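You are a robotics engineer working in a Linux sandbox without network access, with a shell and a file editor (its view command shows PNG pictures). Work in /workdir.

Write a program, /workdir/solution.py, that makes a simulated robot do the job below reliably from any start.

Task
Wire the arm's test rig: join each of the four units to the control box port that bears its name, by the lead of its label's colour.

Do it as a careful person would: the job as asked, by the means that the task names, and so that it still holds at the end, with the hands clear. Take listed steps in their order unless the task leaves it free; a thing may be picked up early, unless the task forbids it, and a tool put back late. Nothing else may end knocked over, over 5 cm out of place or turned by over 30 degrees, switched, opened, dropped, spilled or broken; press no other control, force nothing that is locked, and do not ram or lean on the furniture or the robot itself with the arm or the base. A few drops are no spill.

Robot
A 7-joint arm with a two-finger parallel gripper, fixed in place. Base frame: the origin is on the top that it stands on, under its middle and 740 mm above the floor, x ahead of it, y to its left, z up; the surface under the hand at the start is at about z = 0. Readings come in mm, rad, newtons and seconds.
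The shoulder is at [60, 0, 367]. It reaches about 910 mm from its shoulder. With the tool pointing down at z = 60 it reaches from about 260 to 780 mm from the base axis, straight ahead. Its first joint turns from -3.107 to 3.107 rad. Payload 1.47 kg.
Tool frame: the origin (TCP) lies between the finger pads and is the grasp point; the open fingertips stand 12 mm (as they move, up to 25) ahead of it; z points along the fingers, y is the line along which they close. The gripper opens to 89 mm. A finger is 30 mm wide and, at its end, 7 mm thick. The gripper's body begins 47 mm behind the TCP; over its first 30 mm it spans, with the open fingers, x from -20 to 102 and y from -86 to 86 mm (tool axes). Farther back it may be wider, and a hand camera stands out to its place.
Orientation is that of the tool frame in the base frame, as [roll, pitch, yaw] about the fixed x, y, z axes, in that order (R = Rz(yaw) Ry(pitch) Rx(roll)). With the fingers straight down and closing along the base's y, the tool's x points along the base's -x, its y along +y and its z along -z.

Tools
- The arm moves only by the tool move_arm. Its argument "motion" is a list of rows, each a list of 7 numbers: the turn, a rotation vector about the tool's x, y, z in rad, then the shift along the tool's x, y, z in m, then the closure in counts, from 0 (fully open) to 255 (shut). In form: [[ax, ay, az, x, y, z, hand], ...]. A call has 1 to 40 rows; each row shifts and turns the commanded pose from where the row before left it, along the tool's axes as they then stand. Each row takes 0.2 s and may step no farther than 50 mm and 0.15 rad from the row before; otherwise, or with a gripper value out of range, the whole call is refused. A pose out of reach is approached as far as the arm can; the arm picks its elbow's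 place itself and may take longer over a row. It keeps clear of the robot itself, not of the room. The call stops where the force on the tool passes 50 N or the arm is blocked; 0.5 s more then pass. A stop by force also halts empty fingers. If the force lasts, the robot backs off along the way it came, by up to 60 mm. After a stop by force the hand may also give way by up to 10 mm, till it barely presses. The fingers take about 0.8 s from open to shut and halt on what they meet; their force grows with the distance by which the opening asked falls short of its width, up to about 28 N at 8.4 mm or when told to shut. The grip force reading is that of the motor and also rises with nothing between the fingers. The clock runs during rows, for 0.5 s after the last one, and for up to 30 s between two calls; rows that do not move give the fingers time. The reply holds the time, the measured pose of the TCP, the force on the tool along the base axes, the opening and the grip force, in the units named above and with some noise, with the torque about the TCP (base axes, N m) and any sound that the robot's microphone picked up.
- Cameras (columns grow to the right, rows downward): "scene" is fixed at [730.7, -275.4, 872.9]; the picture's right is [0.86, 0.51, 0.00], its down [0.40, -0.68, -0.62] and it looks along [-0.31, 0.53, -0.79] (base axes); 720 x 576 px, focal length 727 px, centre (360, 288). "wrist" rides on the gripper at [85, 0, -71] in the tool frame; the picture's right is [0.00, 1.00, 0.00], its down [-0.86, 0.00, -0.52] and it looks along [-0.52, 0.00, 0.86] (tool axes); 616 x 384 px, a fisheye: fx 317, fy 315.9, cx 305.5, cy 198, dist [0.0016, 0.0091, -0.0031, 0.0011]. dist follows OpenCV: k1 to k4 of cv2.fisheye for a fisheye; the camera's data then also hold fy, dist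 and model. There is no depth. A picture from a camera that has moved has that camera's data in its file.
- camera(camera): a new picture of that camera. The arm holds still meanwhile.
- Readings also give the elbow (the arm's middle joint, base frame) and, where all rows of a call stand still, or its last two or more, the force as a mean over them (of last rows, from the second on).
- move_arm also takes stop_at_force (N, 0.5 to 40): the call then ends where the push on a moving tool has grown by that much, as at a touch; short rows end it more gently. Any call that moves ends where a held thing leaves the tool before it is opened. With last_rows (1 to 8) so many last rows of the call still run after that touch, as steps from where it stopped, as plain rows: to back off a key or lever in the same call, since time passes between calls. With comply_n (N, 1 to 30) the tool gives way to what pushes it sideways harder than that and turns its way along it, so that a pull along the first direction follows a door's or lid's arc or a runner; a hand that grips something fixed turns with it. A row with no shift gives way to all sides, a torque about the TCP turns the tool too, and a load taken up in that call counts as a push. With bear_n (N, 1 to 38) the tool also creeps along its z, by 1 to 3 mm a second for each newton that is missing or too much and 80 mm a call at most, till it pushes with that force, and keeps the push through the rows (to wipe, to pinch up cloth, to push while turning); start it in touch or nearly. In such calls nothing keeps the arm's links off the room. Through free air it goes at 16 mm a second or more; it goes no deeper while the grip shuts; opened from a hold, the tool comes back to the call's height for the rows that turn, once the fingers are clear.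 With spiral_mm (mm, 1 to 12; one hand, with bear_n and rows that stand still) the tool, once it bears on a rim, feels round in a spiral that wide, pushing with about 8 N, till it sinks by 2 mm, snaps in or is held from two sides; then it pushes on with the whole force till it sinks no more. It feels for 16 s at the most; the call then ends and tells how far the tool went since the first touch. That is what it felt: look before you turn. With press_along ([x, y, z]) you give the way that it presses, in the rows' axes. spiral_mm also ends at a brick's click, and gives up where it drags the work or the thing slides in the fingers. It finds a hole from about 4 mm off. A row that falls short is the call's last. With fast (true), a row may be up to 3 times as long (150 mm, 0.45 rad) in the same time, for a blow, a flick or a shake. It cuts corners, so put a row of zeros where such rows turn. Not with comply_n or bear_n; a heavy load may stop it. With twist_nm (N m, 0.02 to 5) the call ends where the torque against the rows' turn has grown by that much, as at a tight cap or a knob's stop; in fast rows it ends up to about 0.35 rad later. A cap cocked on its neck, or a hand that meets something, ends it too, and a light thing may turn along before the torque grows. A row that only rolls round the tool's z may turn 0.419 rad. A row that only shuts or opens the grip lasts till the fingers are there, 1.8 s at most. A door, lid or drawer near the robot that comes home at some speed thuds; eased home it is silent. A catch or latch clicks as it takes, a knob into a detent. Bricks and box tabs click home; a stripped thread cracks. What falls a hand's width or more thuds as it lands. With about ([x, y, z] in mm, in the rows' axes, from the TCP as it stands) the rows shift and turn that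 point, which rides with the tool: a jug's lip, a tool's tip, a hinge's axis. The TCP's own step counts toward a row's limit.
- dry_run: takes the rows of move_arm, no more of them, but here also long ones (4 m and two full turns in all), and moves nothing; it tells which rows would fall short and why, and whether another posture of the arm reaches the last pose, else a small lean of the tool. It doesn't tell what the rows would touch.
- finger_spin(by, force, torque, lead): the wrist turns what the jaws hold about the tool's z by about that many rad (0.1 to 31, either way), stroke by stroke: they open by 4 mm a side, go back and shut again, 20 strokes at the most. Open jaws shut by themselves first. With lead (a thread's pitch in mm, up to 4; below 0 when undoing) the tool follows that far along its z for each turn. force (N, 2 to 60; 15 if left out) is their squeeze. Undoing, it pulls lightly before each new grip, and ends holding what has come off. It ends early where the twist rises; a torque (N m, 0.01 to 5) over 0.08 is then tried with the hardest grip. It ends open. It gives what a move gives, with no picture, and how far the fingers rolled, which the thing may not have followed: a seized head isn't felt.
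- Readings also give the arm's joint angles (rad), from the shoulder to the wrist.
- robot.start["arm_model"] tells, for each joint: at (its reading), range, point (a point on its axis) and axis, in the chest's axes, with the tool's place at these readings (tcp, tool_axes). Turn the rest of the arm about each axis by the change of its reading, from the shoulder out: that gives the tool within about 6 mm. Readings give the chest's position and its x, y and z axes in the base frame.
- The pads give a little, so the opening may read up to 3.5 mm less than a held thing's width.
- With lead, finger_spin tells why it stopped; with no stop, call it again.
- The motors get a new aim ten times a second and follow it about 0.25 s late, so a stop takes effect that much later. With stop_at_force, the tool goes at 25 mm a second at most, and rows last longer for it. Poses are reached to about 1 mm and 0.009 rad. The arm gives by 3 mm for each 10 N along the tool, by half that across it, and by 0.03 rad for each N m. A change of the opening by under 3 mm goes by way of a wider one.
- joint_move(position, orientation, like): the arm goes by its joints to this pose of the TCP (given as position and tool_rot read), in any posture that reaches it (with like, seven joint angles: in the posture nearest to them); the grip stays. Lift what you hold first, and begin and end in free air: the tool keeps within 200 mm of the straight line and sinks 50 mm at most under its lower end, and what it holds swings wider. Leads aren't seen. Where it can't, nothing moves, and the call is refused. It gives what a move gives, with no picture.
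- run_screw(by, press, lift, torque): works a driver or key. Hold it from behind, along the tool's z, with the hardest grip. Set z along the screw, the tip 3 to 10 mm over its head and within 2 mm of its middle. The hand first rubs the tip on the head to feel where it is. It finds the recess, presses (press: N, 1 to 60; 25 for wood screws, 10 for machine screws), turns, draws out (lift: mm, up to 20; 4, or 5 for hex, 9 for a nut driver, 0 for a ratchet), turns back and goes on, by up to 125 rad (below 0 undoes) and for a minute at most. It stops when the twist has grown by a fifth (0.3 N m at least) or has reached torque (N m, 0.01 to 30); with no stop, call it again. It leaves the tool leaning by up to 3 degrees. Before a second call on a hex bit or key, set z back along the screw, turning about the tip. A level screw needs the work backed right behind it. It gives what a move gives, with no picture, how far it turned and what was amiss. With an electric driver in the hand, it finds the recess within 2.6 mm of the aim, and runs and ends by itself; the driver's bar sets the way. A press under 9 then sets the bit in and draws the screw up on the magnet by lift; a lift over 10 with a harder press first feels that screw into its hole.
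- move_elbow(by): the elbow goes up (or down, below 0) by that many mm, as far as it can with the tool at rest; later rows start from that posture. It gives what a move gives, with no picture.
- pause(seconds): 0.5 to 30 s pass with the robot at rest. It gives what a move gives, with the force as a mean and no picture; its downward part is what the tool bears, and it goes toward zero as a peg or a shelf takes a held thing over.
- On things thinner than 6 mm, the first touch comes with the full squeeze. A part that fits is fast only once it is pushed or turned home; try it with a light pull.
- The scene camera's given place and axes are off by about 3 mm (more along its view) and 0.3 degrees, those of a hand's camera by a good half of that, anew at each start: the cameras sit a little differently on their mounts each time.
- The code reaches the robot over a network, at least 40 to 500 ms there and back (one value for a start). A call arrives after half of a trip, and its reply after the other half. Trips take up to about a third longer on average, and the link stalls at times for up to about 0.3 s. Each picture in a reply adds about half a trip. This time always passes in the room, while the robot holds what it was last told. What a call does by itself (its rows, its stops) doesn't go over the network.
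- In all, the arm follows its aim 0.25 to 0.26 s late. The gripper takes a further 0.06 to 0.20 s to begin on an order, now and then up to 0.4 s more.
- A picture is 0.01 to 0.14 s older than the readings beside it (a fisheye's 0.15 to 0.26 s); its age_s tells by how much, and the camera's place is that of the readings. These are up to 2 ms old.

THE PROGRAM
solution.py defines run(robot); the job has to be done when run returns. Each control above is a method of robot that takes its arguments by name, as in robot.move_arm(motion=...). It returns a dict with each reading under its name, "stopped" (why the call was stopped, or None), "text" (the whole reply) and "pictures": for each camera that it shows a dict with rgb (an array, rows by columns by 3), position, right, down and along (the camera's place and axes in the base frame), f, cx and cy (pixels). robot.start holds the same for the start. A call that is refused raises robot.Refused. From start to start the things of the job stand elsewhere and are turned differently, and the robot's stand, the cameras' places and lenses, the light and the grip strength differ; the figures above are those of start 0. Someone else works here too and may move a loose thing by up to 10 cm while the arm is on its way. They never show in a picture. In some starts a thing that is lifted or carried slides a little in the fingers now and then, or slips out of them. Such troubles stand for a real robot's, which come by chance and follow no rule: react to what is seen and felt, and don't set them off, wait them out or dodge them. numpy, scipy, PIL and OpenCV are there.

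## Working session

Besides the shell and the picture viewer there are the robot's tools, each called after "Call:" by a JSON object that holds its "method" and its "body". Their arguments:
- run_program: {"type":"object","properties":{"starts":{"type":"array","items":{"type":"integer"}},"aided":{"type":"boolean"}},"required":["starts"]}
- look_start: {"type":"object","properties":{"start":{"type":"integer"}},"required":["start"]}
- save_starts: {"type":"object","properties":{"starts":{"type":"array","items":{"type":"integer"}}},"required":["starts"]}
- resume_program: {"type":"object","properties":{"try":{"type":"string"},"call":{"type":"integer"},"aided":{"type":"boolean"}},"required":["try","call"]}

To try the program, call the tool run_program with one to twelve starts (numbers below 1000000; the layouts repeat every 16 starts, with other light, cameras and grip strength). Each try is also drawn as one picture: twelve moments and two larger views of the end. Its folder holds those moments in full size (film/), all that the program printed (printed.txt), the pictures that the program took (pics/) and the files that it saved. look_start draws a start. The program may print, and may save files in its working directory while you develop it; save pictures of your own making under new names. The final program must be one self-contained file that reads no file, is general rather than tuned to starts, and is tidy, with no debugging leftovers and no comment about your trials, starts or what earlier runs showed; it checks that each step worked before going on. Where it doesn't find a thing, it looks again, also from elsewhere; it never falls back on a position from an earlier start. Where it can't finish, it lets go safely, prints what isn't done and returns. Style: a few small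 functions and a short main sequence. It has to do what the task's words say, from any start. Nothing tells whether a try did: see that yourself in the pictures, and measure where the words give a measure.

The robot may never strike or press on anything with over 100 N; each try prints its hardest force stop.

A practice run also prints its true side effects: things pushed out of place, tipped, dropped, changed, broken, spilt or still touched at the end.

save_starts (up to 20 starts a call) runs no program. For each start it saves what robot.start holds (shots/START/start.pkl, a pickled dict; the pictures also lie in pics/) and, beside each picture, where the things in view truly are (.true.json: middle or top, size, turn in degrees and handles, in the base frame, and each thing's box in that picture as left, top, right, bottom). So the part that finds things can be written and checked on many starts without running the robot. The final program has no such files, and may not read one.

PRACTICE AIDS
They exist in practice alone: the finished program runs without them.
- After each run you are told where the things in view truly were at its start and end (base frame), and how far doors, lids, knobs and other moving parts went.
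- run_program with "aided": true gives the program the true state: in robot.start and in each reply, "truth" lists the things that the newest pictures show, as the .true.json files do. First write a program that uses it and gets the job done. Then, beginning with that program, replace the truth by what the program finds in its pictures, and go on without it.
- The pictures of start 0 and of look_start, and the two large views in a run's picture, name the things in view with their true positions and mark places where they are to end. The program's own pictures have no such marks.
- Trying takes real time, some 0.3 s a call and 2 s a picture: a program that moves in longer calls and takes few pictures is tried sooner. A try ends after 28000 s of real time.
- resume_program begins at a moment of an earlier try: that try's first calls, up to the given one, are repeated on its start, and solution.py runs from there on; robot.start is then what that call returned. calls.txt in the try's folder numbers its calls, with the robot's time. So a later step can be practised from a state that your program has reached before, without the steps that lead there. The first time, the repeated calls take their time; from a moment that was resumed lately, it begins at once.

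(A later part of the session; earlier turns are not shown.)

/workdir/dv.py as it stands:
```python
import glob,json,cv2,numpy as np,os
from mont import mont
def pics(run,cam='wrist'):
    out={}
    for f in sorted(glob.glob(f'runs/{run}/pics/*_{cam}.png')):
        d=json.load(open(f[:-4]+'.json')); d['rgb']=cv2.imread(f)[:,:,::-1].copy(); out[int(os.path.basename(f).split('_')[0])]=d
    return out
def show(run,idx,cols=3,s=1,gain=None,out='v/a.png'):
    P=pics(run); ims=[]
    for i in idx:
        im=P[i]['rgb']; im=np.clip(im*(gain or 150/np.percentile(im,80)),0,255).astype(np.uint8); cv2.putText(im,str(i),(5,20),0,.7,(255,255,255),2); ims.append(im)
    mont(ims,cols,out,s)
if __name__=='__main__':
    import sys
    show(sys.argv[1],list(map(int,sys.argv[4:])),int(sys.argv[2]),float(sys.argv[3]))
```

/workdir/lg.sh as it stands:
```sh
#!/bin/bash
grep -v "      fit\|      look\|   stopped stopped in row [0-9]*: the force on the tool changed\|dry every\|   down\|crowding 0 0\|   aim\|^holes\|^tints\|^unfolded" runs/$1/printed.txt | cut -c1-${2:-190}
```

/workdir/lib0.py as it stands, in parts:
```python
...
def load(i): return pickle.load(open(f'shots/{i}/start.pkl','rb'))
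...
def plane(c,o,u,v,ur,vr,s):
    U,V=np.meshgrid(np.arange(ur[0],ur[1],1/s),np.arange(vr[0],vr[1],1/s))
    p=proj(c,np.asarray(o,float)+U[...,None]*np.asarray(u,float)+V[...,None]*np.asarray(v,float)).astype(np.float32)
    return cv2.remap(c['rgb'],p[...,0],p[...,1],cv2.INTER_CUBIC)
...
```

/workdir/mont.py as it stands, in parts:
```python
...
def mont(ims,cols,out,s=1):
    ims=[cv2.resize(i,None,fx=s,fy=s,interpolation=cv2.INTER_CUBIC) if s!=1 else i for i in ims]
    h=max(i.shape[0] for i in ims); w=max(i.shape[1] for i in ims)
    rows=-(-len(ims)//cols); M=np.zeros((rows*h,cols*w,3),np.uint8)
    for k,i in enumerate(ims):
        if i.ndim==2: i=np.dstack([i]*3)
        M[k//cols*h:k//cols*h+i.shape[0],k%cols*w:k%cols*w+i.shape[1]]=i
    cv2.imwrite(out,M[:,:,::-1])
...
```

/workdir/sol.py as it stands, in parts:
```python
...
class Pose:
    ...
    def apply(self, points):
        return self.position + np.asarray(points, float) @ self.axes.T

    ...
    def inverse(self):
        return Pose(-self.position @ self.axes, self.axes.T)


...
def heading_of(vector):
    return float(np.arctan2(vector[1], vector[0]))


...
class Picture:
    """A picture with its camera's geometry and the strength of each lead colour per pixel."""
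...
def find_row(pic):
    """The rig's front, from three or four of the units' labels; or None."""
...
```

```bash
cd /workdir && ./lg.sh 014_start10 220 | head -170
```

```text
fit [-0.31  0.26 -5.71 -1.44 -0.81  0.88] rms 0.14 [451.1 334.2   0. ] 90.01 [[-0.1, -254.9], [0.0, -165.0], [0.0, -66.0], [0.1, -21.9], [0.1, 22.1], [0.0, 66.1], [-0.0, 164.9], [-0.0, 254.9]] [111, 15, 14, 113, 113, 32,
step 58.4 red [433.2  194.59] 90 255 0
   shut 16.0 28.3 [-0.6, 0.3, 0.0]
      held 0.79 [-0.78 -0.78] -0.4 [-6.99 -0.   21.87]
   pushed 17 -0.5 snap [0.55 0.15 0.51] [0.3, -0.9, -0.8] 16.0 90.7
      seat red 1.0 0.83
step 105.3 red [514.38 183.89] 7 22 0
   plans 28 201
   tow red 14 [373.45 158.47   4.5 ] 10 [320.05 105.81   4.5 ] 24
   shut 3.2 28.3 [0.9, -0.7, 0.6]
step 135.7 red [453.06 155.82] 14 22 1
   crowding 112 112
   plans 28 91
   tow red 5 [252.52 132.42   4.5 ] -32 [177.75 138.29   4.5 ] 3
   shut 2.9 28.2 [0.6, 0.0, -0.3]
   SHORT [363.82  83.21 208.24] [451.12  54.25 255.  ] [1.243, 1.283, -1.691, 2.37, -1.845, -1.651, 3.063]
step 182.6 red [375.5  175.86] 10 22 2
   plans 28 190
   tow red 13 [328.43 166.91   4.5 ] 16 [287.15 104.29   4.5 ] 46
   shut 3.1 27.9 [-0.5, 0.3, -1.0]
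step 212.6 red [331.53 115.51] 5 22 3
   plans 28 97
Setback: no way was found to draw the red plug into the open.
step 224.4 red [332.78 115.09] 4 22 4
   plans 28 0
Setback: no way was found to draw the red plug into the open.
step 236.4 red [331.39 114.77] 3 22 5
   plans 28 121
Setback: no way was found to draw the red plug into the open.
step 248.7 green [583.89 273.02] 70 -255 0
   shut 16.3 28.6 [0.0, 0.0, 3.8]
      held 0.72 [ 1.57 -0.78] -0.4 [-4.86 -0.   21.98]
   pushed 17 -0.0 snap [ 0.   -0.29 -0.34] [0.4, -0.9, -0.4] 16.3 279.6
      seat green 1.5 0.81
step 290.7 green [401.12 240.25] 158 -22 0
   shut 16.0 27.8 [-0.4, -0.7, 0.3]
      held 0.74 [0. 0.] 0.0 [-5.93 -0.   22.44]
   pushed 17 0.1 snap [-0.08 -0.78 -0.07] [0.1, -0.7, -0.1] 16.0 325.8
      seat green 0.0 0.78
step 336.5 blue [295.78 259.  ] 81 66 0
   shut 16.1 27.7 [0.3, -0.7, 0.8]
      held 0.68 [ 0.78 -1.57] -0.8 [-4.97  0.   21.77]
   pushed 17 0.2 snap [-0.21 -0.43  0.09] [-0.1, -2.5, -0.8] 16.1 367.4
      seat blue 0.5 0.84
step 378.1 blue [209.76 268.68] 120 165 0
   crowding 45 0
   plans 28 201
   tow blue 35 [235.96 211.47   4.5 ] 112 [295.27 130.95   4.5 ] 124
   shut 3.8 28.1 [-0.3, 0.1, -1.0]
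step 416.5 blue [257.58 182.16] 130 165 1
   shut 15.7 27.8 [1.0, 0.6, -0.1]
      held 0.69 [-0.78 -0.78] -0.4 [-5.27  0.   22.  ]
   pushed 17 0.2 snap [-0.17 -0.14 -0.38] [-0.8, 0.3, 0.1] 15.7 449.2
      seat blue 1.0 0.83
step 460.4 yellow [710.44 187.25] 58 -66 0
   crowding 7 1
   shut 15.6 27.8 [-0.3, 0.5, 0.2]
      held 0.81 [0.78 0.  ] 0.0 [-5.46  0.   22.25]
   pushed 17 1.0 snap [-1.03 -0.16  0.03] [-0.1, -0.8, -2.6] 15.6 496.0
      seat yellow 1.5 0.82
step 506.2 yellow [731.92 265.82] 34 -165 0
   crowding 83 55
   plans 20 0
Setback: no way was found to draw the yellow plug into the open.
step 530.1 yellow [731.5  265.22] 29 -165 1
   crowding 146 104
   plans 20 0
Setback: no way was found to draw the yellow plug into the open.
step 553.7 yellow [731.71 265.29] 37 -165 2
   crowding 53 27
   plans 19 123
   tow yellow 35 [676.78 232.64   4.5 ] 41 [692.99 133.96   4.5 ] 83
   shut 4.0 28.0 [1.7, 1.2, 0.6]
step 594.0 yellow [722.77 272.2 ] 39 -165 3
   crowding 455 250
   plans 17 404
   tow yellow 35 [688.05 239.48   4.5 ] 43 [703.85 166.16   4.5 ] 89
   shut 4.1 27.5 [0.2, 3.0, 0.5]
step 632.2 yellow [612.48 180.23] -144 -165 4
   plans 19 352
   tow yellow -17 [652.9  205.91   4.5 ] -149 [624.03 275.13   4.5 ] -87
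   shut 4.6 28.2 [1.0, 0.3, 1.3]
step 668.7 yellow [662.58 277.46] 20 -165 5
   crowding 122 13
   plans 28 0
Setback: no way was found to draw the yellow plug into the open.
step 690.7 red [360.27  80.45] -20 22 6
   plans 28 436
   tow red 22 [314.68  95.18   4.5 ] -12 [300.71  47.17   4.5 ] 34
   shut 3.3 27.5 [0.3, 0.8, -0.3]
step 723.6 red [343.37  56.69] -17 22 7
   plans 28 449
   tow red 22 [297.32  70.05   4.5 ] -11 [275.43  25.1    4.5 ] 31
   shut 3.1 27.3 [0.0, -0.5, 0.5]
step 754.5 red [320.93  40.79] -19 22 8
   plans 28 214
   tow red 21 [259.4   57.51   4.5 ] -11 [247.7   8.9   4.5] 26
   shut 3.4 27.8 [0.0, 0.7, 0.4]
step 787.6 red [310.69  36.69] -6 22 9
   plans 28 74
   tow red 1 [231.02  36.65   4.5 ] 0 [232.46  86.63   4.5 ] -34
   shut 3.2 28.1 [-0.9, 0.9, 0.4]
step 821.4 red [299.76  57.66] -15 22 10
   plans 28 49
   tow red 17 [205.85  73.04   4.5 ] -23 [199.21  23.49   4.5 ] 20
   shut 3.3 28.0 [-0.5, -0.2, 0.5]
   SHORT [201.02  22.87  75.82] [571.12  54.26 255.  ] [1.03, -0.873, -1.637, 3.164, -1.576, 0.946, 0.665]
Setback: the hand could not be raised.
   SHORT [201.62  22.47  77.72] [201.02  22.87 120.82] [1.028, -0.929, -1.635, 3.159, -1.567, 1.009, 0.66]
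   SHORT [202.92  23.07  81.12] [451.13 -15.75 255.  ] [1.007, -1.026, -1.639, 3.161, -1.576, 1.107, 0.649]
Setback: the hand could not be raised.
   SHORT [203.82  23.77  85.32] [203.02  22.97 126.12] [0.99, -1.124, -1.634, 3.164, -1.574, 1.206, 0.642]
   SHORT [205.02  23.77  91.42] [451.12  54.25 255.  ] [0.976, -1.264, -1.635, 3.163, -1.571, 1.351, 0.634]
Setback: the hand could not be raised.
   SHORT [205.72  23.67  98.22] [204.92  23.57 136.42] [0.955, -1.41, -1.634, 3.164, -1.571, 1.499, 0.627]
   SHORT [205.82  23.57  98.22] [331.12  54.23 255.  ] [0.958, -1.41, -1.634, 3.163, -1.571, 1.499, 0.628]
Setback: the hand could not be raised.
   SHORT [205.62  23.57  99.42] [205.72  23.67 143.22] [0.956, -1.412, -1.627, 3.164, -1.564, 1.501, 0.627]
   SHORT [205.62  23.57  99.32] [571.12  54.26 255.  ] [0.956, -1.412, -1.627, 3.164, -1.564, 1.501, 0.628]
Setback: the hand could not be raised.
   SHORT [205.62  23.57  99.32] [205.62  23.57 144.32] [0.956, -1.412, -1.627, 3.164, -1.564, 1.501, 0.628]
   SHORT [205.62  23.57  99.32] [451.13 -15.75 255.  ] [0.956, -1.412, -1.627, 3.164, -1.564, 1.501, 0.628]
Setback: the hand could not be raised.
   SHORT [205.62  23.57  99.32] [205.62  23.57 144.32] [0.956, -1.412, -1.627, 3.164, -1.564, 1.501, 0.628]
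step 870.9 red [291.6  66.9] 10 22 11
   dry would fall short: row 6, 7, 8, 9 (row 6: the arm would meet the robot's body; short by 5.0 mm and 0.035 rad; another posture of the arm reaches the last pose)
   plans 28 10
Setback: no way was found to draw the red plug into the open.
step 882.5 red [292.74  67.57] 10 22 12
   dry would fall short: row 6, 7, 8, 9 (row 6: joint 4, 7 at its end (1 is at the shoulder); short by 18.0 mm and 0.227 rad; another posture of the arm reaches the last pose)
   plans 28 2
Setback: no way was found to draw the red plug into the open.
step 894.0 yellow [669.97 279.75] 33 -165 6
   crowding 192 35
   plans 28 0
Setback: no way was found to draw the yellow plug into the open.
Not done: these leads are not fully plugged in: red, yellow.
END 915.9
```

```bash
cd /workdir && ./lg.sh 014_start11 220 | head -120
```

```text
fit [ 1.6   1.56 -0.46 -1.42  1.66  0.37] rms 0.13 [450.7 235.9   0. ] 89.99 [[-0.1, -255.1], [0.0, -165.0], [0.1, -65.9], [0.0, -21.9], [0.0, 22.2], [-0.0, 66.1], [-0.0, 165.1], [-0.0, 255.1]] [127, 18, 18, 123, 124, 35
step 31.4 red [356.42  91.43] 105 255 0
   shut 16.0 28.2 [-0.2, -0.5, 0.3]
Setback: the hand's way was blocked.
step 60.4 red [360.55  78.05] 92 255 1
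   shut 16.2 27.6 [1.0, 0.3, 0.9]
Setback: the hand's way was blocked.
step 91.3 red [357.46  66.75] 96 255 2
   shut 15.9 28.3 [1.1, -0.5, 0.9]
Setback: the hand's way was blocked.
step 122.4 red [444.66 113.36] 100 22 0
   shut 16.0 28.8 [-0.2, 0.2, 0.4]
      held 0.73 [0.82 0.  ] 0.0 [-5.29  0.   21.65]
   pushed 17 0.6 snap [-0.59  0.08  0.66] [1.4, -0.8, -3.3] 16.0 151.8
      seat red 1.0 0.83
step 162.2 red [342.59  67.46] 140 255 3
   shut 15.8 27.8 [0.2, -1.0, 1.3]
Setback: the hand's way was blocked.
step 193.7 red [333.07  69.41] 141 255 4
   plans 28 430
   tow red 37 [383.82  30.48   4.5 ] 141 [399.37 -17.04   4.5 ] 124
   shut 3.7 27.9 [0.5, -0.3, -0.8]
step 216.0 red [343.84  23.16] 156 255 5
   shut 16.3 28.5 [0.4, 0.8, 0.5]
Setback: the hand's way was blocked.
step 249.8 green [577.3  187.21] 111 -255 0
   shut 15.9 27.6 [0.3, 0.0, -0.1]
      held 0.75 [0.81 0.81] 0.4 [-6.45  0.   21.9 ]
   pushed 17 0.6 snap [-0.57  0.39  0.12] [0.1, -0.3, -1.8] 15.9 279.2
      seat green 0.5 0.83
step 290.4 green [498.26 150.55] 117 -22 0
   shut 16.1 28.0 [0.2, 0.5, -0.1]
      held 0.69 [-0.81 -0.81] -0.4 [-6.12 -0.   21.5 ]
   pushed 17 0.9 snap [-0.87 -0.05  0.74] [-0.4, -1.0, 1.3] 16.1 317.7
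      seat green 0.5 0.81
step 327.7 blue [267.6   72.23] 99 66 0
   shut 15.9 28.0 [0.8, -0.5, 1.1]
      held 0.65 [ 0.81 -0.81] -0.4 [-5.85  0.   21.79]
   pushed 17 0.4 snap [-0.45  0.22  0.85] [-0.3, -1.7, -0.4] 15.9 355.2
      seat blue 1.0 0.85
step 364.9 blue [182.46  67.73] 151 165 0
   shut 16.0 27.8 [-0.1, 0.0, 0.6]
      held 0.65 [-0.82 -0.82] -0.4 [-5.44 -0.   21.55]
   pushed 17 1.1 snap [-1.09  0.22  0.5 ] [-0.3, -1.6, -1.1] 16.0 400.2
      seat blue 0.5 0.85
step 411.0 yellow [698.82 137.39] -152 -66 0
   dry would fall short: row 10, 12 (row 10: the arm is stretched; short by 7.0 mm and 0.035 rad; no clear posture reaches the last pose from here; it does with the tool turned by [0.122, -0.227, 0.0] rad about the base 
   dry would fall short: row 10, 11, 12 (row 10: the arm is stretched; short by 43.0 mm and 0.209 rad; no clear posture reaches the last pose from here; it does with the tool turned by [0.244, -0.471, 0.0] rad about the 
   plans 8 0
Setback: no way was found to draw the yellow plug into the open.
step 422.9 yellow [701.85 141.57] 40 -165 0
Setback: the yellow plug is not where it was.
step 446.0 yellow [702.02 141.57] 31 -66 1
Setback: the yellow plug is not where it was.
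step 464.5 yellow [699.07 140.76] 28 -66 2
Setback: the yellow plug is not where it was.
step 480.3 yellow [717.74 129.1 ] 76 -165 1
Setback: the yellow plug is not where it was.
step 494.9 yellow [718.13 128.8 ] 74 -165 2
Setback: the yellow plug is not where it was.
step 508.5 yellow [693.82 140.09] 46 -66 3
Setback: the yellow plug is not where it was.
step 522.5 red [328.78  26.09] 150 255 6
   crowding 92 49
   plans 28 472
   tow red 37 [386.85  -1.03   4.5 ] 161 [384.4  -50.97   4.5 ] 122
   shut 3.7 27.6 [-0.5, 0.2, -0.3]
step 563.7 red [342.9   -2.19] 137 255 7
   shut 16.3 28.1 [0.1, 0.2, -0.5]
Setback: the hand's way was blocked.
step 595.6 red [338.51  -2.74] 138 255 8
   shut 15.8 28.3 [-0.7, -0.4, -0.1]
Setback: the hand's way was blocked.
step 626.4 red [335.48  -3.84] 139 255 9
   plans 28 473
   tow red 37 [385.89 -43.02   4.5 ] 150 [401.15 -90.64   4.5 ] 124
   shut 3.9 27.7 [0.7, -0.9, 0.1]
step 653.1 red [365.48 -39.41] 143 255 10
   shut 15.9 28.1 [-0.2, 0.7, 0.7]
Setback: the hand's way was blocked.
Not done: these leads are not fully plugged in: red, yellow.
END 682.7
```

View /workdir/runs/014_start10/film.png

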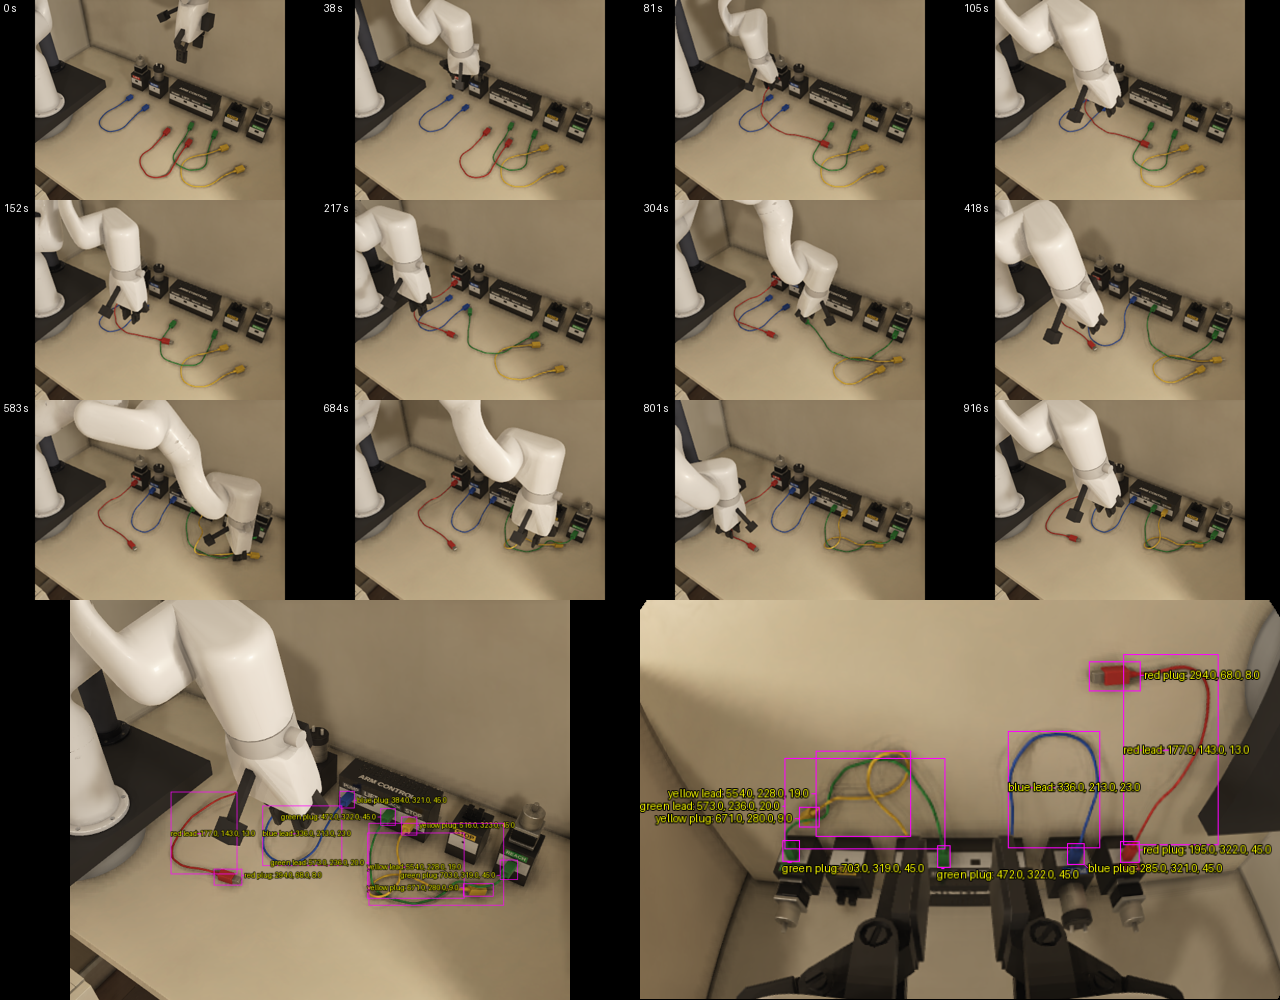

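View /workdir/runs/014_start11/film.png

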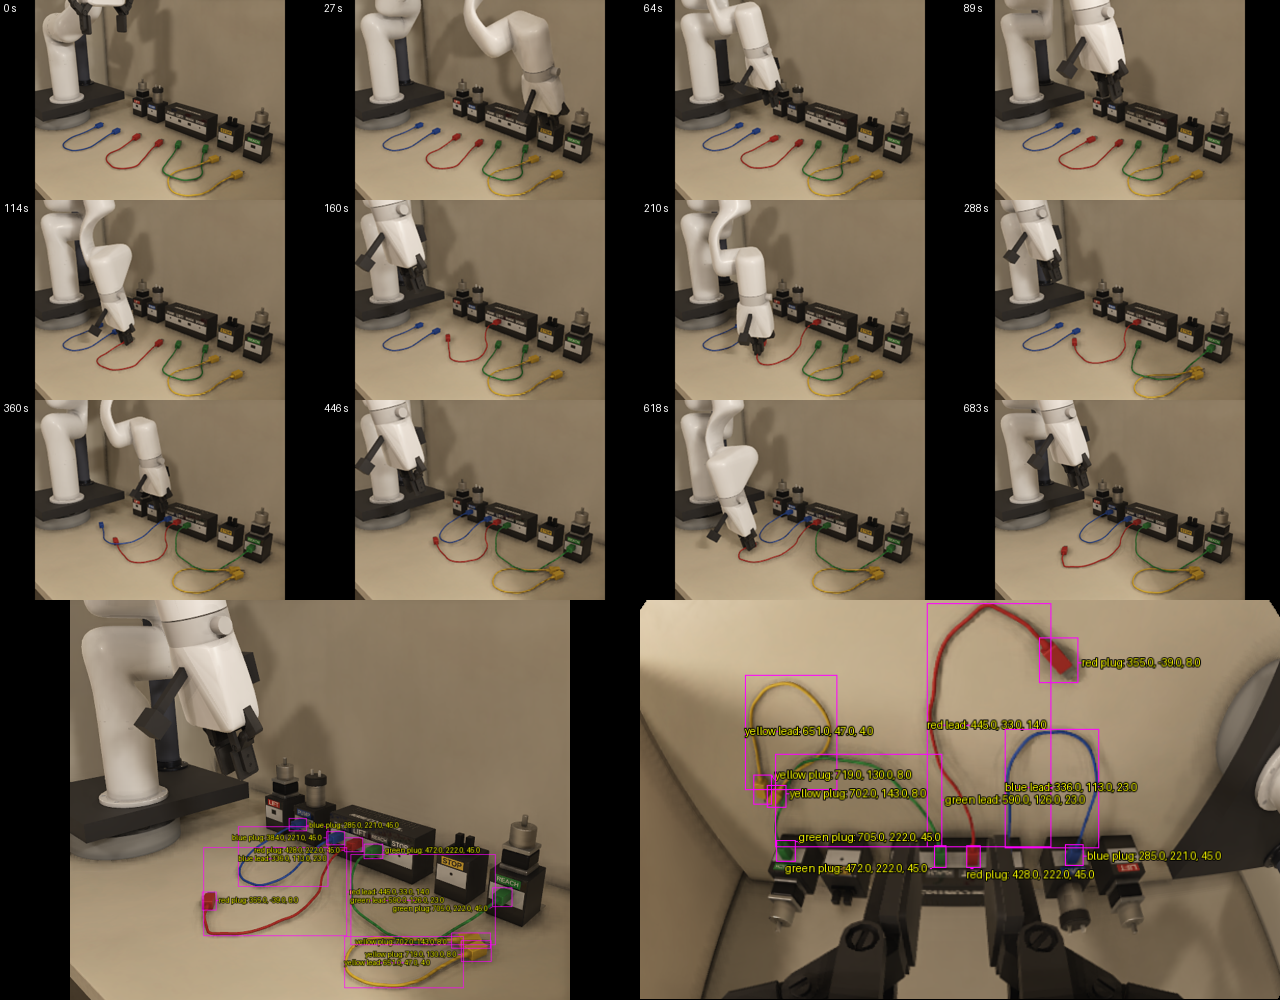

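```bash
cd /workdir && cat lib0.py mont.py; ls shots/0 shots/0/pics; python3 - <<'E'
import pickle,json,numpy as np
s=pickle.load(open('shots/0/start.pkl','rb'))
print(s.keys()); print(s['arm_model'])
import glob
print(open(glob.glob('shots/0/pics/*scene.true.json')[0]).read()[:3000])
E
```

```text
import pickle,cv2,numpy as np
def load(i): return pickle.load(open(f'shots/{i}/start.pkl','rb'))
def proj(c,P):
    d=np.asarray(P,float)-c['position']
    x,y,z=d@c['right'],d@c['down'],d@c['along']
    if c.get('model')=='fisheye':
        r=np.hypot(x,y)+1e-9; th=np.arctan2(r,z); k=c['dist']
        td=th*(1+k[0]*th**2+k[1]*th**4+k[2]*th**6+k[3]*th**8)
        return np.stack([c['cx']+c['f']*td*x/r,c['cy']+c['fy']*td*y/r],-1)
    return np.stack([c['cx']+c['f']*x/z,c['cy']+c['f']*y/z],-1)
def plane(c,o,u,v,ur,vr,s):
    U,V=np.meshgrid(np.arange(ur[0],ur[1],1/s),np.arange(vr[0],vr[1],1/s))
    p=proj(c,np.asarray(o,float)+U[...,None]*np.asarray(u,float)+V[...,None]*np.asarray(v,float)).astype(np.float32)
    return cv2.remap(c['rgb'],p[...,0],p[...,1],cv2.INTER_CUBIC)
def ray(c,uv):
    uv=np.asarray(uv,float); x=(uv[...,0]-c['cx'])/c['f']; y=(uv[...,1]-c['cy'])/c.get('fy',c['f'])
    if c.get('model')=='fisheye':
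        td=np.hypot(x,y)+1e-12; th=td.copy(); k=c['dist']
        for _ in range(6): th=td/(1+k[0]*th**2+k[1]*th**4+k[2]*th**6+k[3]*th**8)
        x,y,z=np.sin(th)*x/td,np.sin(th)*y/td,np.cos(th)
    else: z=np.ones_like(x)
    d=x[...,None]*c['right']+y[...,None]*c['down']+z[...,None]*c['along']
    return d/np.linalg.norm(d,axis=-1,keepdims=True)
def tri(obs):
    A=np.zeros((3,3));b=np.zeros(3)
    for c,uv in obs:
        d=ray(c,uv);M=np.eye(3)-np.outer(d,d);A+=M;b+=M@c['position']
    P=np.linalg.solve(A,b); return P,[np.round(proj(c,P)-uv,1) for c,uv in obs]
def onplane(c,uv,o,n):
    d=ray(c,uv); return c['position']+d*(((np.asarray(o)-c['position'])@n)/(d@n))[...,None]
import sys,pickle,cv2,numpy as np
def mont(ims,cols,out,s=1):
    ims=[cv2.resize(i,None,fx=s,fy=s,interpolation=cv2.INTER_CUBIC) if s!=1 else i for i in ims]
    h=max(i.shape[0] for i in ims); w=max(i.shape[1] for i in ims)
    rows=-(-len(ims)//cols); M=np.zeros((rows*h,cols*w,3),np.uint8)
    for k,i in enumerate(ims):
        if i.ndim==2: i=np.dstack([i]*3)
        M[k//cols*h:k//cols*h+i.shape[0],k%cols*w:k%cols*w+i.shape[1]]=i
    cv2.imwrite(out,M[:,:,::-1])
def L(p): return pickle.load(open(p,'rb'))
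if __name__=='__main__':
    d,cols,s=sys.argv[1],int(sys.argv[2]),float(sys.argv[3])
    mont([L(f'{d}/{n}.pkl')['rgb'] for n in sys.argv[4:]],cols,'v/a.png',s)
shots/0:
pics
start.pkl

shots/0/pics:
000_scene.json
000_scene.png
000_scene.true.json
000_wrist.json
000_wrist.png
000_wrist.true.json
dict_keys(['stopped', 'text', 'time', 'position', 'tool_rot', 'force', 'torque', 'grip_width', 'gripper_force', 'joint angles', 'elbow', 'chest position', 'chest axes', 'pictures', 'arm_model'])
{'at': [-1.01194, -0.26738, 0.62186, 2.25846, 0.17279, 1.10811, 2.65691], 'range': [[-3.05433, 3.05433], [-2.02458, 2.05949], [-3.05433, 3.05433], [-0.05236, 3.15905], [-3.05433, 3.05433], [-1.65806, 3.10669], [-3.05433, 3.05433]], 'point': [[60.0, 0.0, 0.0], [60.0, 0.0, 0.0], [19.0, 65.6, 282.6], [66.7, 46.9, 293.9], [374.2, -100.0, 209.4], [374.2, -100.0, 209.4], [441.5, -135.4, 112.4]], 'axis': [[0.0, 0.0, 1.0], [0.8478, 0.5303, 0.0], [-0.1401, 0.224, 0.9645], [0.3913, 0.9073, -0.1539], [0.7917, -0.4171, -0.4463], [0.4661, 0.8847, 0.0], [0.0, 0.0, -1.0]], 'slides': [False, False, False, False, False, False, False], 'tcp': [441.5, -135.4, -37.4], 'tool_axes': [[-1.0, 0.0001, 0.0], [0.0001, 1.0, 0.0], [0.0, 0.0, -1.0]]}
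{"time_s": 0.0, "things": [{"name": "red lead", "centre": [361.0, 157.0, 4.0], "corners": [[419.0, 112.0, 4.0], [384.0, 230.0, 8.0], [297.0, 254.0, 8.0], [356.0, 92.0, 3.0]], "top_z": 8.0, "box": [255, 291, 328, 406]}, {"name": "red plug", "centre": [303.0, 277.0, 8.0], "size": [16.0, 15.0, 51.0], "yaw": -15.0, "tilt": 90, "foot_top_z": [0.0, 15.0], "box": [285, 271, 314, 294]}, {"name": "red plug", "centre": [390.0, 253.0, 8.0], "size": [16.0, 15.0, 51.0], "yaw": -15.0, "tilt": 90, "foot_top_z": [0.0, 15.0], "box": [326, 304, 355, 328]}, {"name": "blue lead", "centre": [315.0, 56.0, 4.0], "corners": [[351.0, -2.0, 2.0], [356.0, 147.0, 8.0], [265.0, 142.0, 8.0], [282.0, 0.0, 2.0]], "top_z": 8.0, "box": [172, 335, 280, 446]}, {"name": "blue plug", "centre": [264.0, 164.0, 8.0], "size": [16.0, 15.0, 48.0], "yaw": 2.0, "tilt": 90, "foot_top_z": [0.0, 15.0], "box": [223, 312, 244, 338]}, {"name": "blue plug", "centre": [354.0, 169.0, 8.0], "size": [16.0, 15.0, 48.0], "yaw": 4.0, "tilt": 89, "foot_top_z": [0.0, 16.0], "box": [277, 335, 297, 362]}, {"name": "yellow lead", "centre": [697.0, 84.0, 3.0], "corners": [[734.0, 30.0, 2.0], [740.0, 174.0, 8.0], [650.0, 172.0, 8.0], [657.0, 36.0, 2.0]], "top_z": 8.0, "box": [433, 443, 546, 576]}, {"name": "yellow plug", "centre": [740.0, 198.0, 8.0], "size": [16.0, 15.0, 52.0], "yaw": 1.0, "tilt": 90, "foot_top_z": [0.0, 15.0], "box": [541, 442, 561, 477]}, {"name": "yellow plug", "centre": [650.0, 196.0, 8.0], "size": [16.0, 15.0, 52.0], "yaw": 1.0, "tilt": 90, "foot_top_z": [0.0, 15.0], "box": [475, 412, 495, 445]}, {"name": "green lead", "centre": [496.0, 114.0, 3.0], "corners": [[560.0, 190.0, 8.0], [472.0, 210.0, 8.0], [441.0, 76.0, 2.0], [527.0, 57.0, 2.0]], "top_z": 8.0, "box": [302, 362, 423, 473]}, {"name": "green plug", "centre":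 [565.0, 213.0, 8.0], "size": [16.0, 15.0, 51.0], "yaw": -13.0, "tilt": 90, "foot_top_z": [0.0, 15.0], "box": [420, 375, 449, 404]}, {"name": "green plug", "centre": [478.0, 233.0, 8.0], "size": [16.0, 15.0, 51.0], "yaw": -13.0, "tilt": 90, "foot_top_z": [0.0, 15.0], "box": [372, 338, 400, 365]}]}
```

```bash
cd /workdir && cat > t8.py <<'E'
from lib0 import *
from mont import mont
import sol
ims=[]
for i in range(16):
    s=load(i); c=s['pictures']['scene']
    pic=sol.Picture(c); row=sol.find_row(pic)
    if row is None: print(i,'none'); continue
    c={k:(np.array(v) if isinstance(v,list) else v) for k,v in c.items()}
    im=plane(c,row.position+[0,0,5],-row.axes[:,1],-row.axes[:,0],(-400,400),(-40,440),0.6)
    im=np.clip(im*(170/np.percentile(im,80)),0,255).astype(np.uint8).copy()
    def px(p):
        l=row.inverse().apply(p); return (int((400-l[1])*.6),int((40-l[0])*.6))
    for l,col in zip((255,165,66,22,-22,-66,-165,-255),((255,0,0),(0,0,255),(0,0,255),(255,0,0),(0,160,0),(255,255,0),(255,255,0),(0,160,0))):
        cv2.circle(im,px(row.apply([0,l,0])),4,col,-1)
    for r in (215,720): cv2.circle(im,px(np.array([60,0,0.])),int(r*.6),(255,255,255),1)
    cv2.putText(im,str(i),(5,280),0,.8,(255,255,255),2)
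    ims.append(im); print(i,row.position.round(),round(np.degrees(sol.heading_of(row.axes[:,0]))))
mont(ims,4,'v/a.png')
E
python3 t8.py
```

```text
0 [492. 331.   0.] 90
1 [449. 329.   0.] 90
2 [484. 339.   0.] 90
3 [446. 342.   0.] 90
4 [445. 339.   0.] 90
5 [440. 337.   0.] 90
6 [ 246. -453.    0.] 0
7 [451. 325.   0.] 90
8 [440. 341.   0.] 90
9 [ 331. -457.    0.] 0
10 [451. 333.   0.] 90
11 [453. 239.   0.] 90
12 [490. 339.   0.] 90
13 [451. 337.   0.] 90
14 [552.  -9.   0.] 46
15 [441. 338.   0.] 90
```

View /workdir/v/a.png

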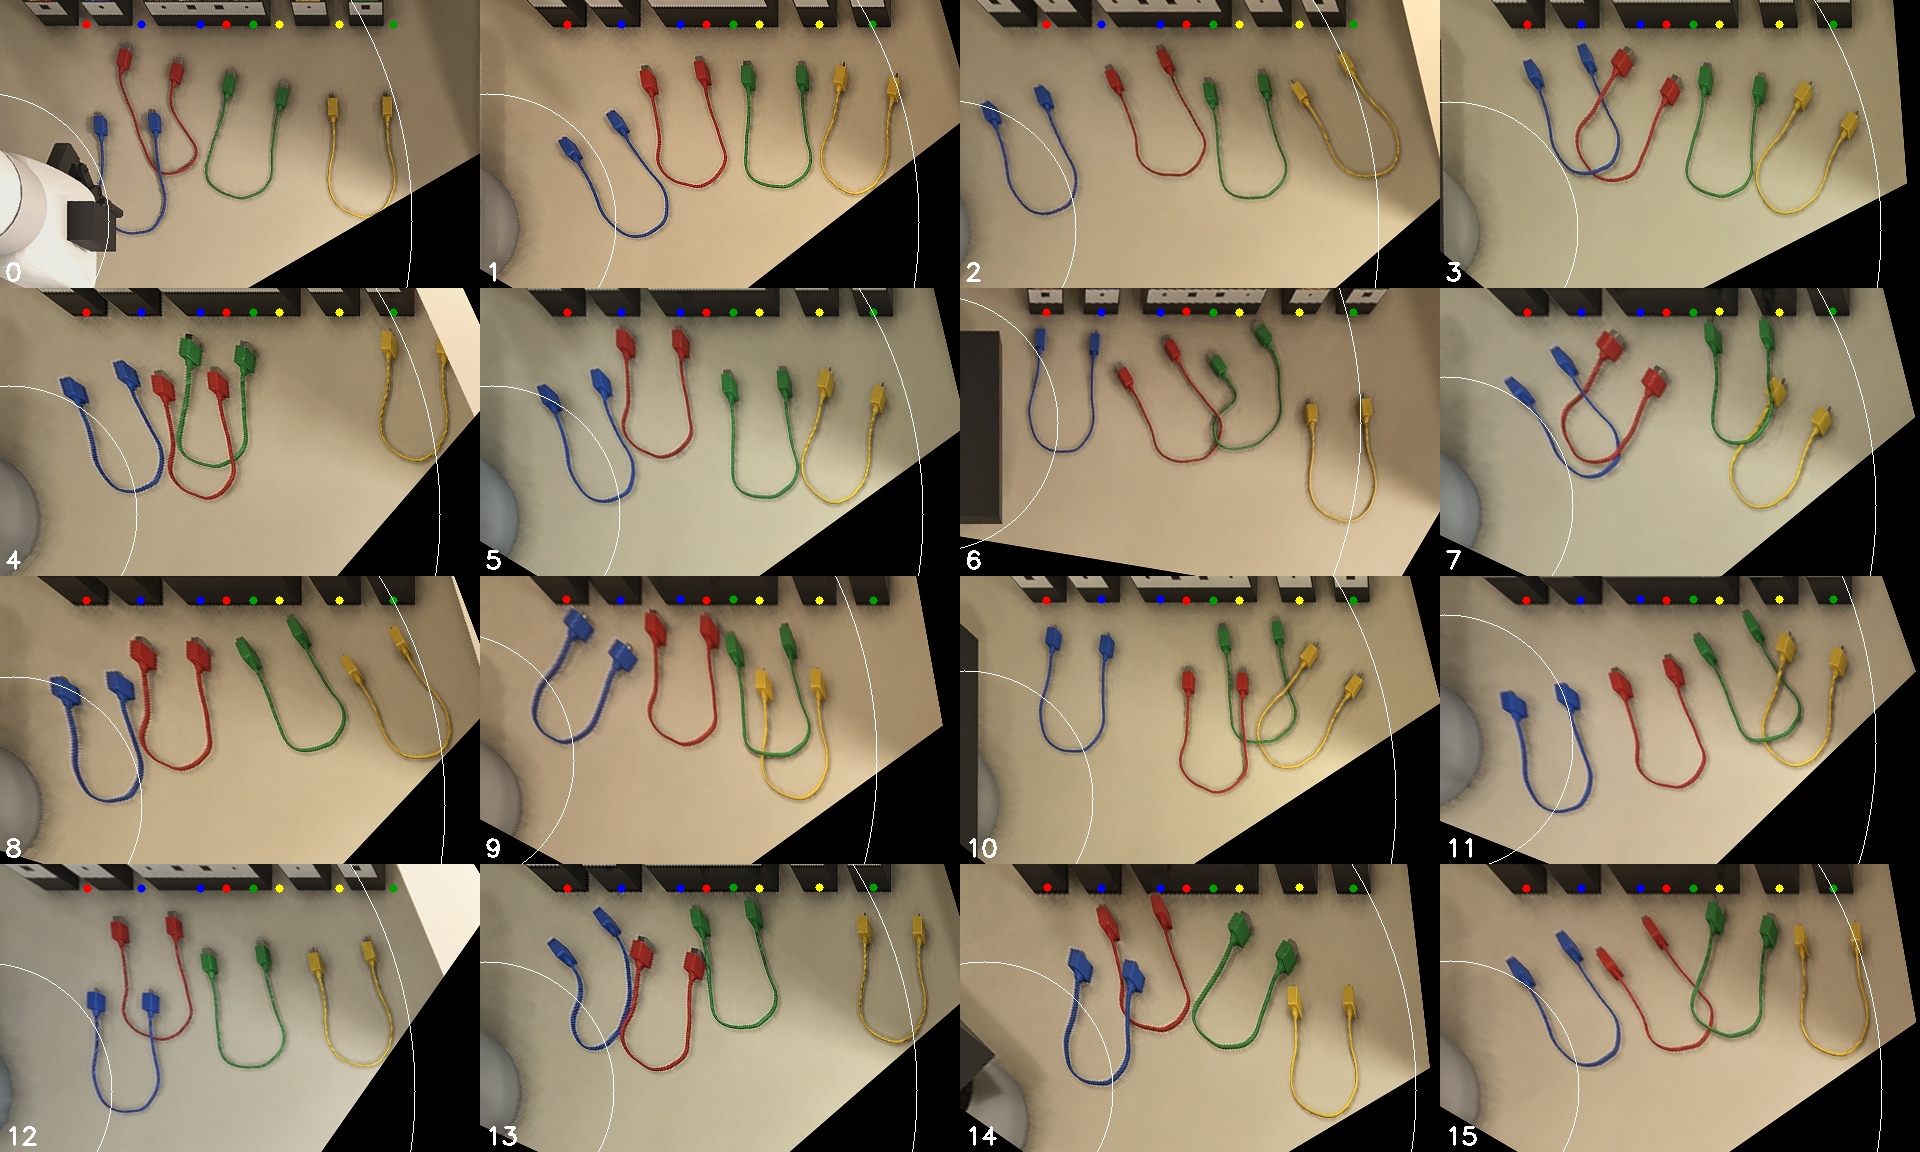

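```bash
cd /workdir && ls runs/014_start10/pics | grep png | tr '\n' ' '; echo; grep -n "" runs/014_start10/calls.txt | sed -n 1,5p; grep "camera" runs/014_start10/calls.txt | awk '{printf "%s | ", $0}' | cut -c1-3500
```

```text
000_scene.png 000_wrist.png 005_wrist.png 009_wrist.png 012_wrist.png 016_wrist.png 019_wrist.png 023_wrist.png 027_wrist.png 030_wrist.png 034_wrist.png 037_wrist.png 041_wrist.png 044_wrist.png 050_wrist.png 055_wrist.png 059_wrist.png 069_wrist.png 080_wrist.png 087_wrist.png 090_wrist.png 110_wrist.png 115_wrist.png 118_wrist.png 122_wrist.png 141_wrist.png 144_wrist.png 159_wrist.png 163_wrist.png 169_wrist.png 173_wrist.png 179_wrist.png 183_wrist.png 189_wrist.png 194_wrist.png 197_wrist.png 206_wrist.png 214_wrist.png 220_wrist.png 224_wrist.png 227_wrist.png 235_wrist.png 247_wrist.png 252_wrist.png 257_wrist.png 260_wrist.png 272_wrist.png 278_wrist.png 284_wrist.png 288_wrist.png 291_wrist.png 294_wrist.png 311_wrist.png 316_wrist.png 319_wrist.png 331_wrist.png 337_wrist.png 342_wrist.png 347_wrist.png 350_wrist.png 361_wrist.png 371_wrist.png 376_wrist.png 380_wrist.png 383_wrist.png 387_wrist.png 393_wrist.png 397_wrist.png 400_wrist.png 403_wrist.png 410_wrist.png 414_wrist.png 417_wrist.png 420_wrist.png 439_wrist.png 443_wrist.png 446_wrist.png 449_wrist.png 467_wrist.png 470_wrist.png 488_wrist.png 492_wrist.png 495_wrist.png 499_wrist.png 505_wrist.png 508_wrist.png 524_wrist.png 527_wrist.png 540_wrist.png 544_wrist.png 559_wrist.png 562_wrist.png 579_wrist.png 582_wrist.png 615_wrist.png 619_wrist.png 625_wrist.png 629_wrist.png 636_wrist.png 640_wrist.png 643_wrist.png 646_wrist.png 
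1:1 5.6 s joint_move
2:2 7.3 s move_arm
3:3 8.4 s pause
4:4 8.6 s camera
5:5 11.5 s move_arm
4 8.6 s camera | 7 12.7 s camera | 10 16.2 s camera | 13 19.7 s camera | 16 23.2 s camera | 19 26.6 s camera | 22 31.2 s camera | 25 35.9 s camera | 28 39.4 s camera | 31 42.9 s camera | 34 46.3 s camera | 37 49.8 s camera | 42 58.5 s camera | 46 64.1 s camera | 49 68.1 s camera | 57 82.4 s camera | 66 94.7 s camera | 71 105.4 s camera | 74 109.8 s camera | 90 135.8 s camera | 94 143.3 s camera | 97 147.4 s camera | 100 153.3 s camera | 116 182.7 s camera | 119 187.4 s camera | 132 212.8 s camera | 135 217.9 s camera | 141 224.5 s camera | 144 229.2 s camera | 150 236.5 s camera | 153 241.8 s camera | 159 248.8 s camera | 163 255.3 s camera | 166 259.4 s camera | 174 272.5 s camera | 182 283.4 s camera | 187 290.8 s camera | 191 297.1 s camera | 194 301.2 s camera | 201 315.5 s camera | 212 329.4 s camera | 217 336.6 s camera | 221 343.1 s camera | 224 347.2 s camera | 235 362.8 s camera | 241 371.3 s camera | 246 378.1 s camera | 250 384.1 s camera | 253 388.2 s camera | 256 393.4 s camera | 272 416.8 s camera | 276 422.2 s camera | 279 426.8 s camera | 290 444.2 s camera | 296 453.1 s camera | 301 460.5 s camera | 305 467.0 s camera | 308 471.0 s camera | 319 487.8 s camera | 328 499.7 s camera | 333 506.3 s camera | 337 512.8 s camera | 340 517.4 s camera | 343 523.5 s camera | 349 530.2 s camera | 353 536.2 s camera | 356 540.5 s camera | 359 546.2 s camera | 365 553.8 s camera | 369 560.3 s camera | 372 564.8 s camera | 375 570.4 s camera | 393 594.1 s camera | 397 600.4 s camera | 400 604.5 s camera | 403 609.9 s camera | 420 632.3 s camera | 423 638.5 s camera | 440 668.9 s camera | 444 674.9 s camera | 447 679.2 s camera | 450 684.8 s camera | 456 690.9 s camera | 459 696.4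 s camera | 474 723.7 s camera | 477 729.1 s camera | 490 754.6 s camera | 493 759.9 s camera | 508 787.8 s camera | 511 793.0 s camera | 527 821.5 s camera | 530 826.9 s camera | 562 871.1 s camera | 566 876.0 s camera | 572 882.6 s camera | 576 887.0 s camera | 582 894.2 s camera | 586 899.7 s camera | 589 904.3 s camera | 592 910.1 s camera | 
```

```bash
cd /workdir && python3 dv.py 014_start10 3 1 50 87 220 252 342 376 414 420 443 449 467 488
```

```text
(no output)
```

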